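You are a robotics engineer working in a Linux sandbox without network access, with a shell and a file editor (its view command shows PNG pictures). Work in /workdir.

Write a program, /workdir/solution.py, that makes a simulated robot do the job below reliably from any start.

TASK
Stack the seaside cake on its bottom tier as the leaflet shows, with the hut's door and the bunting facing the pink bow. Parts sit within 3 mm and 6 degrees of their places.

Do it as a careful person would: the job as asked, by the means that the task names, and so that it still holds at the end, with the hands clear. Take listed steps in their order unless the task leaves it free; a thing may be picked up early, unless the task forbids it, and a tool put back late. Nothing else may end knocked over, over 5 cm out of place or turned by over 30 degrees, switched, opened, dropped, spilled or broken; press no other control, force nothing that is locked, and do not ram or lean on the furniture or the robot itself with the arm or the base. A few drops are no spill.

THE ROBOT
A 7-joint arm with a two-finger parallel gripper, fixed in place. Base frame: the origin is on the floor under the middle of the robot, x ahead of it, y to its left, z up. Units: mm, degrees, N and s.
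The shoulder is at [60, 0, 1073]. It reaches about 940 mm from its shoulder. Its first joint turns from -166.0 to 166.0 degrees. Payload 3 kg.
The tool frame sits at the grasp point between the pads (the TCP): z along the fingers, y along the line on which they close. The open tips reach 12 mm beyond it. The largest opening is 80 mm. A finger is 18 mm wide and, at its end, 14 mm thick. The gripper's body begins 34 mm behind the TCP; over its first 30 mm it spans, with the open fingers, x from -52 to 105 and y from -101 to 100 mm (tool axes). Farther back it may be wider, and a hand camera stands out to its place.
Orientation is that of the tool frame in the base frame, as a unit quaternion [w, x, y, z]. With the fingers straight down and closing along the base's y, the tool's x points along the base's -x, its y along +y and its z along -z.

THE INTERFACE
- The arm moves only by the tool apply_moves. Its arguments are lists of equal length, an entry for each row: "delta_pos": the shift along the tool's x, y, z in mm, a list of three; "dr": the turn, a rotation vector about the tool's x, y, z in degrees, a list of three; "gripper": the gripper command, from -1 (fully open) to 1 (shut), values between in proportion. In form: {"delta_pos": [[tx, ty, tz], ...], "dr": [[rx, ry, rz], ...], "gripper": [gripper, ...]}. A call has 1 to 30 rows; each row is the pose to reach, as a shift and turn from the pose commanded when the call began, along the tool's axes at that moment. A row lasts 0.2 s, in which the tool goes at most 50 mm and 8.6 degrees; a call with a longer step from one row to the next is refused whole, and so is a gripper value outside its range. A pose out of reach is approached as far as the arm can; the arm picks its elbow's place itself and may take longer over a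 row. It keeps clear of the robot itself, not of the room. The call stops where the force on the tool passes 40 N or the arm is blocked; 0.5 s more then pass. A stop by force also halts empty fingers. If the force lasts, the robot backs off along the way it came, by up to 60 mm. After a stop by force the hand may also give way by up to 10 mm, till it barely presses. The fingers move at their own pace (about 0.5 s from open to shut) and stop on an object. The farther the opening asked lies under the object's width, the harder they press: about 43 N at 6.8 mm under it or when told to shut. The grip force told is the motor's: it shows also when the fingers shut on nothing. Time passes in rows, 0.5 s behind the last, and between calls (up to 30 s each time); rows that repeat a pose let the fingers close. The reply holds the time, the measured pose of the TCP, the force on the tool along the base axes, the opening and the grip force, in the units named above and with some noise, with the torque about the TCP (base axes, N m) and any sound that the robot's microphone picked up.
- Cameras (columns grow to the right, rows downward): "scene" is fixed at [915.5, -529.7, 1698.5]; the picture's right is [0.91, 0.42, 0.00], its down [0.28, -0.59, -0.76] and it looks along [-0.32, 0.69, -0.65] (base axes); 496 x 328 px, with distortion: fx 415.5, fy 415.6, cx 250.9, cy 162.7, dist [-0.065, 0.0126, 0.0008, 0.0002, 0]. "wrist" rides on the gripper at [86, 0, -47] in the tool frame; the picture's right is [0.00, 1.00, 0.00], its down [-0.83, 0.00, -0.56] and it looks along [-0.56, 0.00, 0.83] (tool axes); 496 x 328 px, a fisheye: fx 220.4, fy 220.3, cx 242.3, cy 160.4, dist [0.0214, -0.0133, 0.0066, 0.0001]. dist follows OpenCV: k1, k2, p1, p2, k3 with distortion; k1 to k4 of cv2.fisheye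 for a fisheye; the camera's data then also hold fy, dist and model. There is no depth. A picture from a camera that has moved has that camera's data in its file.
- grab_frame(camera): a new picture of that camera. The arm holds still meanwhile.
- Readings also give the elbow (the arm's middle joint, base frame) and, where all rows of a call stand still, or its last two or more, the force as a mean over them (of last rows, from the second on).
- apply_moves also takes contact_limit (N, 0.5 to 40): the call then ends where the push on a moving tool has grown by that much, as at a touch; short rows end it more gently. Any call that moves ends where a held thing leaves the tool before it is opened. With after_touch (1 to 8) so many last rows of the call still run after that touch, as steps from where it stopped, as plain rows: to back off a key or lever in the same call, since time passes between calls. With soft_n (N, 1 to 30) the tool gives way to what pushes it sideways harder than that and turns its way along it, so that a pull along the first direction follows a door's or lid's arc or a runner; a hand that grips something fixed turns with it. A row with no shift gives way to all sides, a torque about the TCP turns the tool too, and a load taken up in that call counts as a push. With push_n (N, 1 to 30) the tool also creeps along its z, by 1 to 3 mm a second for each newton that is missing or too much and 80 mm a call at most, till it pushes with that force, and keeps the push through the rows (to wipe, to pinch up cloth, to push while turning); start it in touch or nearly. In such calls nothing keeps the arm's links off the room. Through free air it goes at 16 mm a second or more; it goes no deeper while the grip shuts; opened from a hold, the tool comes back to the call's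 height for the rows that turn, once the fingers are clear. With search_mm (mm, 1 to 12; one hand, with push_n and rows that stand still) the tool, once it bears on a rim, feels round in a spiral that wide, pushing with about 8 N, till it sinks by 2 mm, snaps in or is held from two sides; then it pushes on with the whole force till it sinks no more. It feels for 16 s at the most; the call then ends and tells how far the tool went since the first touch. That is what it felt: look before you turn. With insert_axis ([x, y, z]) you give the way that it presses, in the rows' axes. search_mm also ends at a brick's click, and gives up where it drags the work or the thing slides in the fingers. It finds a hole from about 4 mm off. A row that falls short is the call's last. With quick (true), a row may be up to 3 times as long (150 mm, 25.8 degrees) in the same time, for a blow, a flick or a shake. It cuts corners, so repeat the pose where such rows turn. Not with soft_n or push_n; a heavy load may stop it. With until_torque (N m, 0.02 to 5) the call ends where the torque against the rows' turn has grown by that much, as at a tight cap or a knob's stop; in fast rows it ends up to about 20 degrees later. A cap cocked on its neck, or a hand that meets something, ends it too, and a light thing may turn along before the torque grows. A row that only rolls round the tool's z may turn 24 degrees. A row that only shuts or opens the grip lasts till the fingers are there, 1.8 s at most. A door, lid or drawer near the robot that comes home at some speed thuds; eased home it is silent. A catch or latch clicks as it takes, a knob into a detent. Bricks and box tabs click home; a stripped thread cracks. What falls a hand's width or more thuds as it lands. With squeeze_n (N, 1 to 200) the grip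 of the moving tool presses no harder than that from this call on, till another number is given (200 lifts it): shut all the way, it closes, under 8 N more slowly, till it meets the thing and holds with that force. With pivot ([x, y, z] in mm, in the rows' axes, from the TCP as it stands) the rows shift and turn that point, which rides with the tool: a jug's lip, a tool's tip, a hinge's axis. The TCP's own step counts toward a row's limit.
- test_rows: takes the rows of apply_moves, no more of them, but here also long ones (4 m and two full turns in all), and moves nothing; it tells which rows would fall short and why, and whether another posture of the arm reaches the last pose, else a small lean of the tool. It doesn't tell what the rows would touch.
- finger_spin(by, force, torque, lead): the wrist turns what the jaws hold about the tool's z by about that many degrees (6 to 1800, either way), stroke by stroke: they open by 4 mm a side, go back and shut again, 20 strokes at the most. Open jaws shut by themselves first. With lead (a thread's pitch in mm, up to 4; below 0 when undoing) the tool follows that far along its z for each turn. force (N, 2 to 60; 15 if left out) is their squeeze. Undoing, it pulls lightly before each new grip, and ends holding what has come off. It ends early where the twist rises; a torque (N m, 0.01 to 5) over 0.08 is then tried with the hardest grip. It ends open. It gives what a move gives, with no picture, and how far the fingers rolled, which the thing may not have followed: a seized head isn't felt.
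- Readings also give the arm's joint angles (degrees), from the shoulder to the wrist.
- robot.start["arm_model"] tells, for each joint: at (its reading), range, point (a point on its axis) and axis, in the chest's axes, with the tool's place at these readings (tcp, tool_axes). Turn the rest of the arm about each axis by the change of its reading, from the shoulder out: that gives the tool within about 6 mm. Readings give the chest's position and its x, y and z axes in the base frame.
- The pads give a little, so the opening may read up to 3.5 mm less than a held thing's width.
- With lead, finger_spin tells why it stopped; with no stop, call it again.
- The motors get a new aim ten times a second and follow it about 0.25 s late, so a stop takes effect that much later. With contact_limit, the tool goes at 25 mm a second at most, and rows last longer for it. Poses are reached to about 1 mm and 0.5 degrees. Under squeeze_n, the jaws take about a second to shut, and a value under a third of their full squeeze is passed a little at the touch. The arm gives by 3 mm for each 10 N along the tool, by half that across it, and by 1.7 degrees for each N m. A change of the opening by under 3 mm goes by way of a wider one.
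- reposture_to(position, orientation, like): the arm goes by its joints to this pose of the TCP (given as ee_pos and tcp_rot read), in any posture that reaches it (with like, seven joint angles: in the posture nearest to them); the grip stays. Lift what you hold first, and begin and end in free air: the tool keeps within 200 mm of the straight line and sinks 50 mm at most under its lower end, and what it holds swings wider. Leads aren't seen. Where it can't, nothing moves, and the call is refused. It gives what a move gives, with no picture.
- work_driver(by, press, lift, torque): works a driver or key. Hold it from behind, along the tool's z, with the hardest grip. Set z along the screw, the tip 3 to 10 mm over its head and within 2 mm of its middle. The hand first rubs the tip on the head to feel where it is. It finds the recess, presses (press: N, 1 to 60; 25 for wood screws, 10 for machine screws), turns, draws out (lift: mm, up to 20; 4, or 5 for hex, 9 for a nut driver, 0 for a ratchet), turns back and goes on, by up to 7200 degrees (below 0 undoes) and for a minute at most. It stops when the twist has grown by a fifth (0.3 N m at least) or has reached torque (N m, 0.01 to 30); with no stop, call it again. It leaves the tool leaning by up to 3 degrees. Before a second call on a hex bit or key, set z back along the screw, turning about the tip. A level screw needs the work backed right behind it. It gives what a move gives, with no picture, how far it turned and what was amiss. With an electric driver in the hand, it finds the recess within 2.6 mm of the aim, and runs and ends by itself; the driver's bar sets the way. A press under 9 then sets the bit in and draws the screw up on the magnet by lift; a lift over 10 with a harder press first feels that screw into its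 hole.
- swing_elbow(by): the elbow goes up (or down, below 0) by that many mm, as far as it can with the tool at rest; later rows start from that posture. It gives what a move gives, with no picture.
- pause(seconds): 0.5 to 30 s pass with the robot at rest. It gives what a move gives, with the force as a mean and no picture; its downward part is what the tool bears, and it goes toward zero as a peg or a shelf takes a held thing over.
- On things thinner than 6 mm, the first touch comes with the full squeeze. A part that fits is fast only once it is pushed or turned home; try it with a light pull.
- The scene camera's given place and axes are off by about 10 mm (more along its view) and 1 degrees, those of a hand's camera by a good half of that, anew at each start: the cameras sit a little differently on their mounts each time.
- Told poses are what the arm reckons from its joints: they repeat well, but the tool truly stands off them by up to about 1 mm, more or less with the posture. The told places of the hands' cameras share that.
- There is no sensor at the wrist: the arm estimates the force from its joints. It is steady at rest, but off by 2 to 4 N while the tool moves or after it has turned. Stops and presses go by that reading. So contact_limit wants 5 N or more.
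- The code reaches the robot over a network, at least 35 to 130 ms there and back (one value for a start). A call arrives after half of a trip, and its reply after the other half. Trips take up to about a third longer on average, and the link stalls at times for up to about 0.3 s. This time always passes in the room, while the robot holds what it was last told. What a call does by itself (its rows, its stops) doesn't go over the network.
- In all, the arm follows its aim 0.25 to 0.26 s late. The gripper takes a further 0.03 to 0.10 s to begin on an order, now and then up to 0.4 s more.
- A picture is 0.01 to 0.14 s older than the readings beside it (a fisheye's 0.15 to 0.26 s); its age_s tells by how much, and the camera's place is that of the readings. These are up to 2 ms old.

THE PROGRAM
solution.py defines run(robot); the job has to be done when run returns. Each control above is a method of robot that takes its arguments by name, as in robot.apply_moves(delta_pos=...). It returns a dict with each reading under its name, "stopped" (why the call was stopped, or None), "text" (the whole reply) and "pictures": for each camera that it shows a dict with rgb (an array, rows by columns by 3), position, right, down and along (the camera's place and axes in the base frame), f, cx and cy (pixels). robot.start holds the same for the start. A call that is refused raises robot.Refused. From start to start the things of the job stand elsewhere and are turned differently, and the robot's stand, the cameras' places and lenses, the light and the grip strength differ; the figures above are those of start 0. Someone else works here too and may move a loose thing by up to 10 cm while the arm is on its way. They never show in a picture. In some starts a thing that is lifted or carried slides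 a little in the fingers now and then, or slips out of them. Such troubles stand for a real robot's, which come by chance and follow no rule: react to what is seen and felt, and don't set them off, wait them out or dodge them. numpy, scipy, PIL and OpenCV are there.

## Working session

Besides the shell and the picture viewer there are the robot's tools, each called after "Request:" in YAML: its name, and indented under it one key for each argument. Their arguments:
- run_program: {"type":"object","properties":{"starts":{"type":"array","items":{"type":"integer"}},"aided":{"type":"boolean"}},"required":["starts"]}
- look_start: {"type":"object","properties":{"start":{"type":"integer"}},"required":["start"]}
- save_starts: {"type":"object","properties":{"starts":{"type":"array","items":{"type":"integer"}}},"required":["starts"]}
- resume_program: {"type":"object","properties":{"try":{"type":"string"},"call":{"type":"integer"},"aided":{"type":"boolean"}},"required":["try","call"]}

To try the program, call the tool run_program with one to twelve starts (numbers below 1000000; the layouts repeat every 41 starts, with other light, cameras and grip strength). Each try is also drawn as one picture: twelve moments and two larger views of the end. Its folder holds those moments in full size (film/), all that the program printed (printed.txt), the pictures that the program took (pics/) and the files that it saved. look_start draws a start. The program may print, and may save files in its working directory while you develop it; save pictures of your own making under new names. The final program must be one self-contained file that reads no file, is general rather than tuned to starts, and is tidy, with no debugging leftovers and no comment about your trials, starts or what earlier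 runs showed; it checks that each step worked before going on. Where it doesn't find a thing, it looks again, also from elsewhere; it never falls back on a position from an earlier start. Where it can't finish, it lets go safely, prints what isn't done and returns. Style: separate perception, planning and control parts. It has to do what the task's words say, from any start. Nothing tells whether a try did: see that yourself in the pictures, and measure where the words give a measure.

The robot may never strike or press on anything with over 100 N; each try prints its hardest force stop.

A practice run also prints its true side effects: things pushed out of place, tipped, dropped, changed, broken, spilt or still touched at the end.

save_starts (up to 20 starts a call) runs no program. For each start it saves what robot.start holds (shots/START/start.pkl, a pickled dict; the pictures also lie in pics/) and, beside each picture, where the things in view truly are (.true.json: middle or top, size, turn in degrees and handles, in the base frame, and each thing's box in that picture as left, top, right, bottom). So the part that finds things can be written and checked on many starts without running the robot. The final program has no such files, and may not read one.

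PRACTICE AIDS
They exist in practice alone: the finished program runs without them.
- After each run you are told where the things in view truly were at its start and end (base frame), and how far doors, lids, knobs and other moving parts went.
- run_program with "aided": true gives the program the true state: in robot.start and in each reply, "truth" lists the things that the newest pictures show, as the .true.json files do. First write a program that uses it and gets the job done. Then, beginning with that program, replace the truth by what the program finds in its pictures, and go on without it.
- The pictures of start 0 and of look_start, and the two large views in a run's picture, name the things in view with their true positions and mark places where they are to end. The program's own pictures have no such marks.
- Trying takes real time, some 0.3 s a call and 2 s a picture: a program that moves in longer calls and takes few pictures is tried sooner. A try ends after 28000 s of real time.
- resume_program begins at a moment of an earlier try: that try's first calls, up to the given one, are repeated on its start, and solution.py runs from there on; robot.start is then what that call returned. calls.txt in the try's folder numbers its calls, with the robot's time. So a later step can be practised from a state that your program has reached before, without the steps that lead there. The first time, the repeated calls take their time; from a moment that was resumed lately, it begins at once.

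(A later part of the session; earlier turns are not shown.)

View /workdir/tmp/s.png

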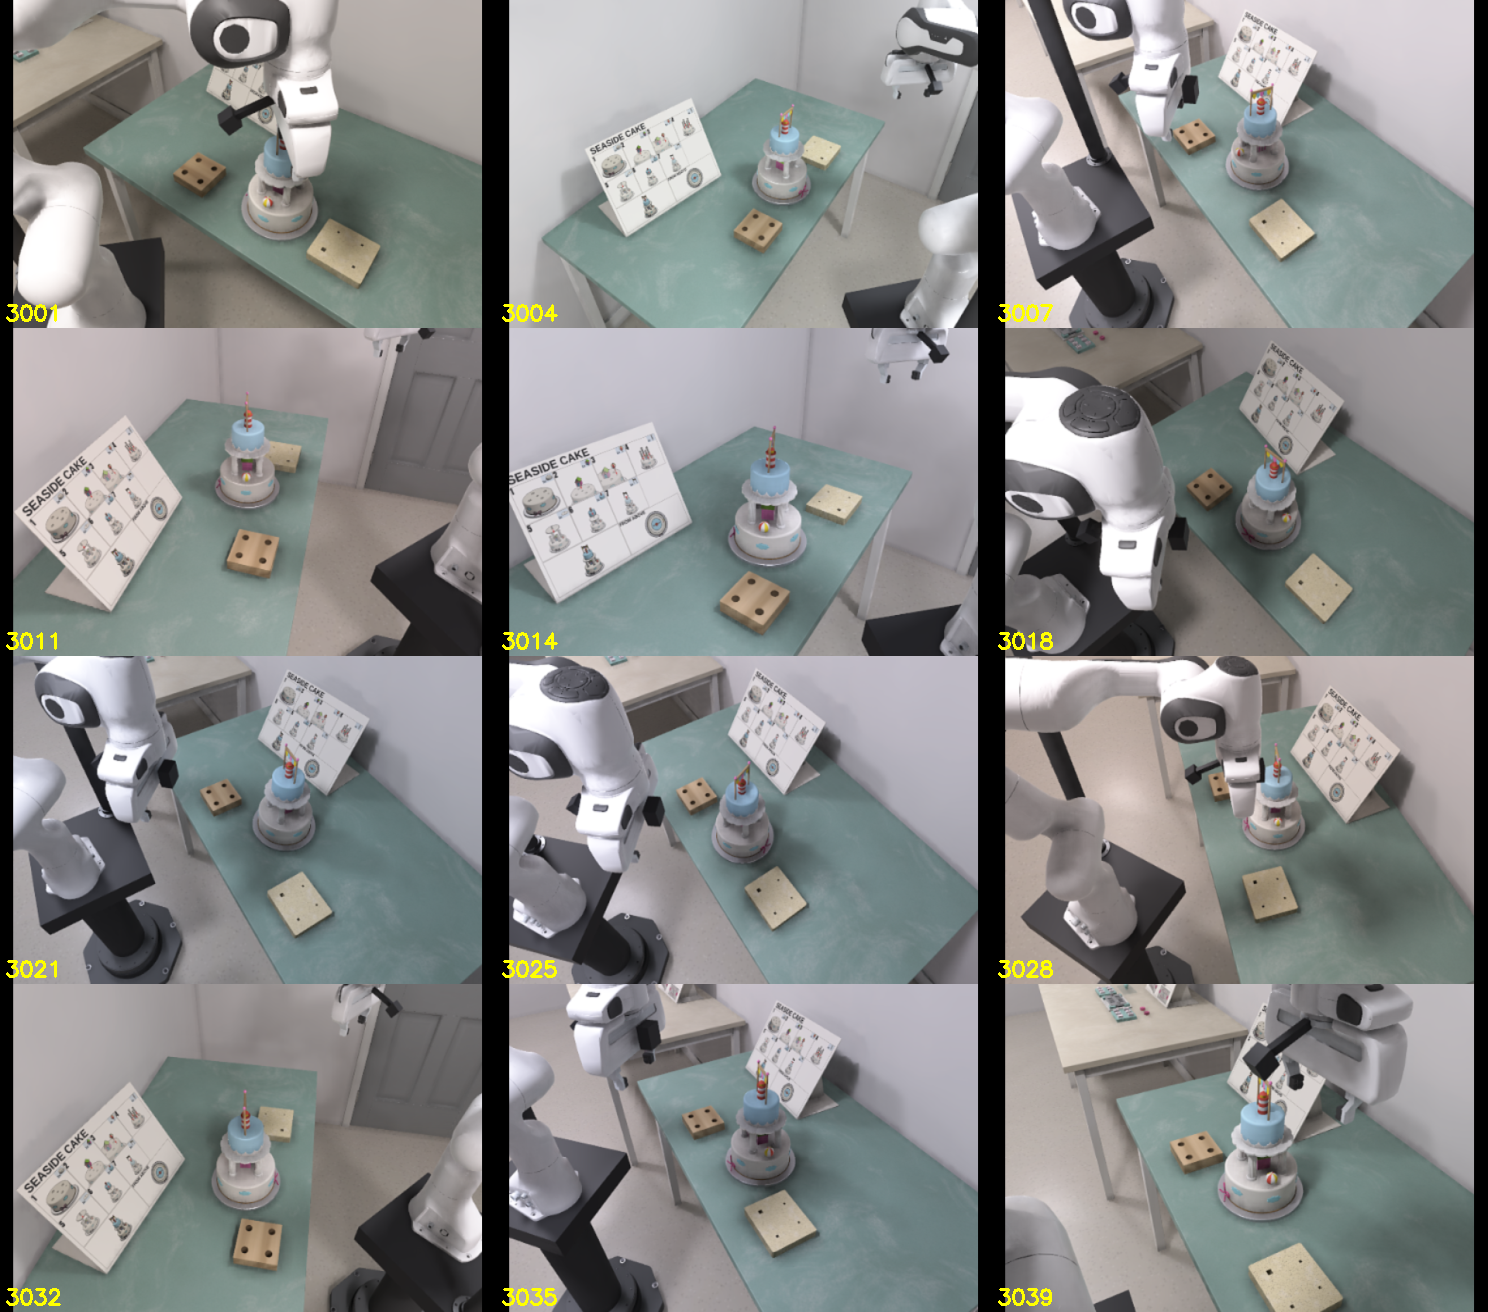

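View /workdir/tmp/s2.png

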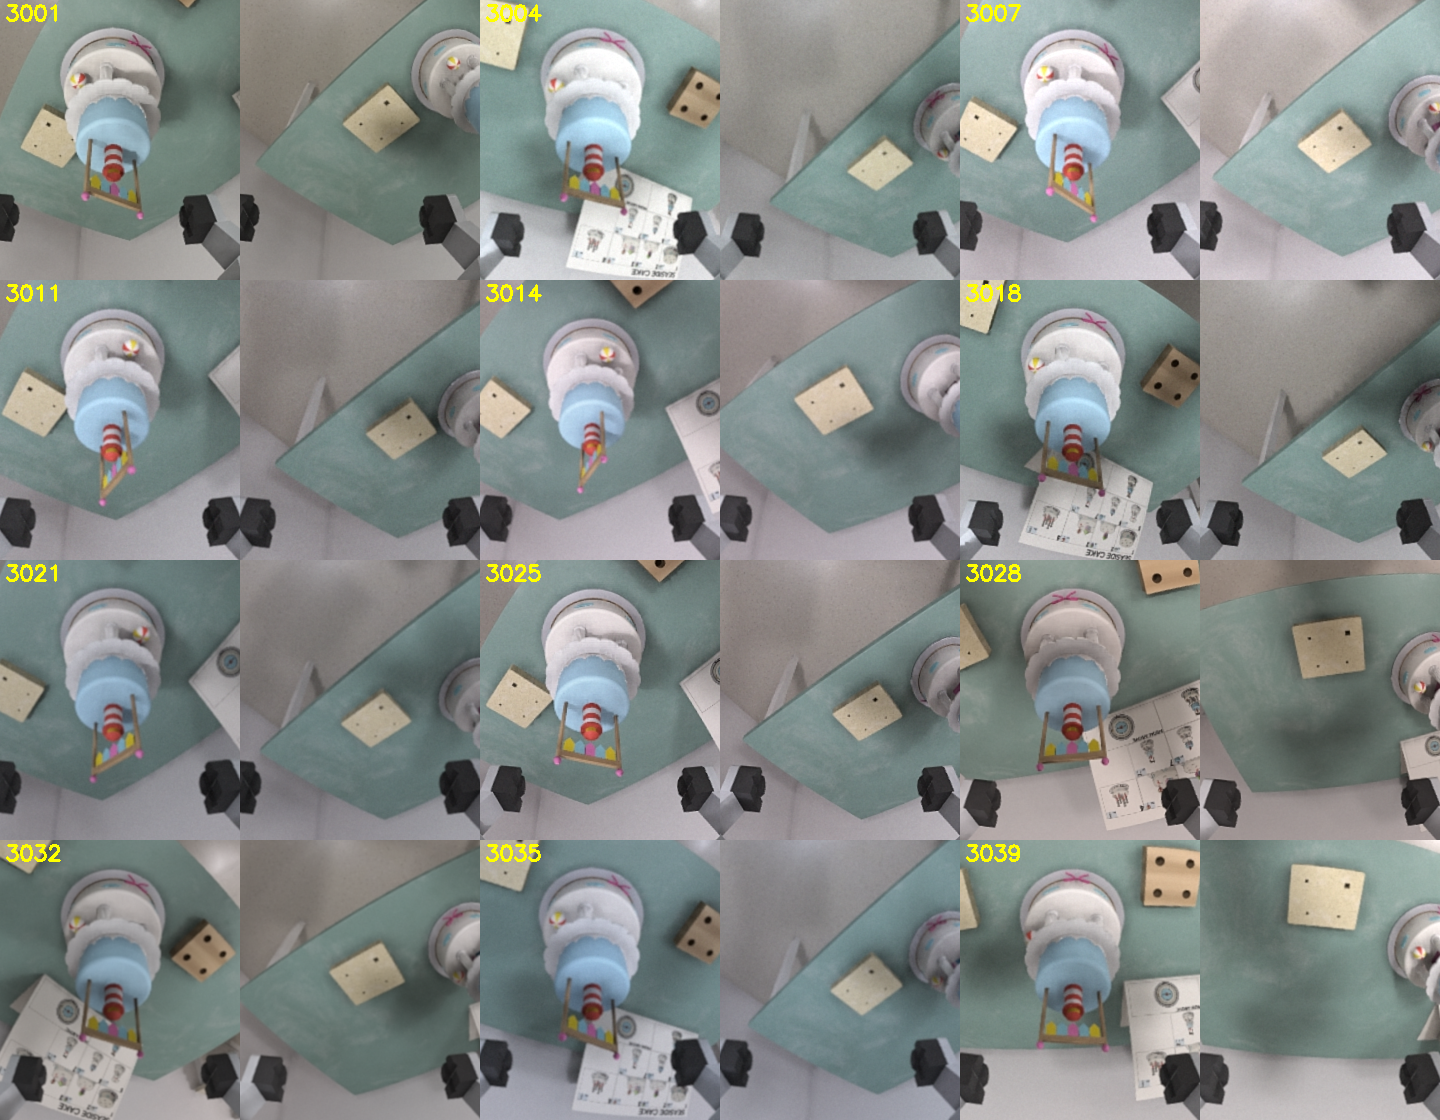

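```bash
cd /workdir; cat > tmp/q27.py <<'E'
import cv2,glob,numpy as np
def pics(r): return sorted(glob.glob(r+'/pics/*wrist.png'),key=lambda f:int(f.split('/')[-1].split('_')[0]))
rows=[]
for r in ('runs/073_start3025','runs/073_start3018'):
    fs=pics(r)[-27:-15]
    ims=[cv2.putText(cv2.resize(cv2.imread(x)[0:300,98:398],(250,250)),r[-4:]+' '+x.split('/')[-1][:3],(5,20),0,0.6,(0,255,255),2) for x in fs]
    rows+= [np.hstack(ims[:6]),np.hstack(ims[6:])]
cv2.imwrite('tmp/s.png',np.vstack(rows))
E
python3 tmp/q27.py; cmp solution.py runs/073_start3001/solution.py && echo same; sed -n 1,20p solution.py
```

```text
same
"""Stacks the seaside cake as its leaflet shows: hut, ball, four pillars, separator plate, top tier, bunting arch.

Perception fits models of the things to the hand camera's pictures. Planning picks grips and routes that keep clear
of what was seen. Control seats each part by touch, checks it by sight, and looks again after any setback.
"""
import itertools
from collections import Counter
from contextlib import suppress
from dataclasses import dataclass, field

import cv2
import numpy as np
from scipy.optimize import least_squares
from scipy.spatial import ConvexHull
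from scipy.spatial.transform import Rotation

# ----------------------------------------------------------------------------
# Geometry (poses are 4 x 4 matrices; mm and degrees)
# ----------------------------------------------------------------------------
```

View /workdir/tmp/s.png

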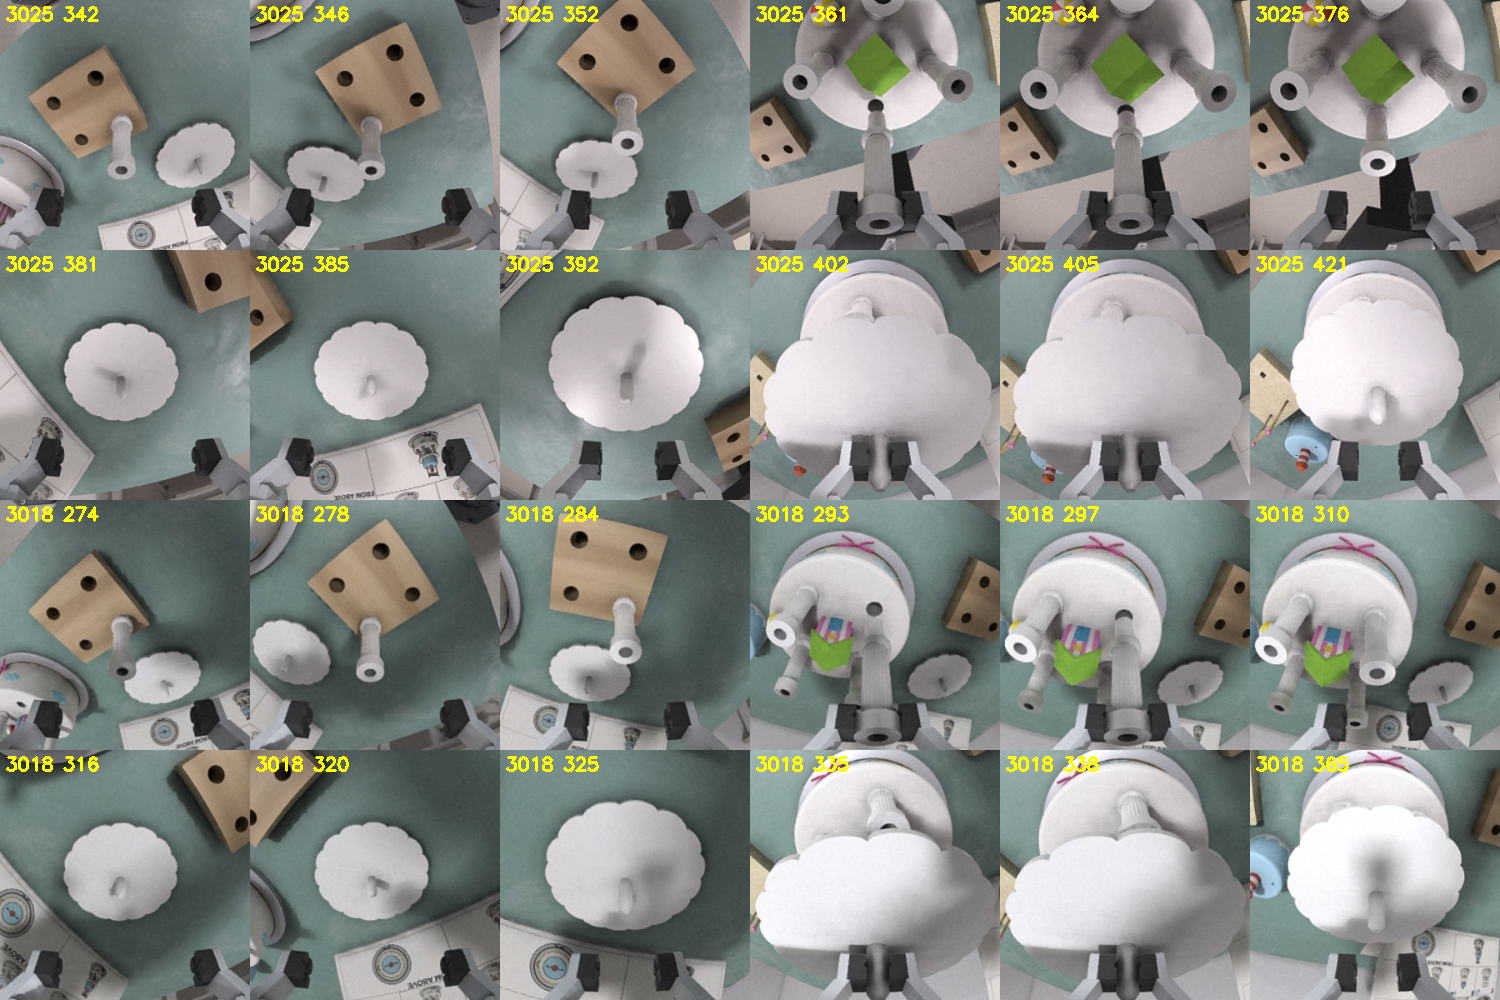

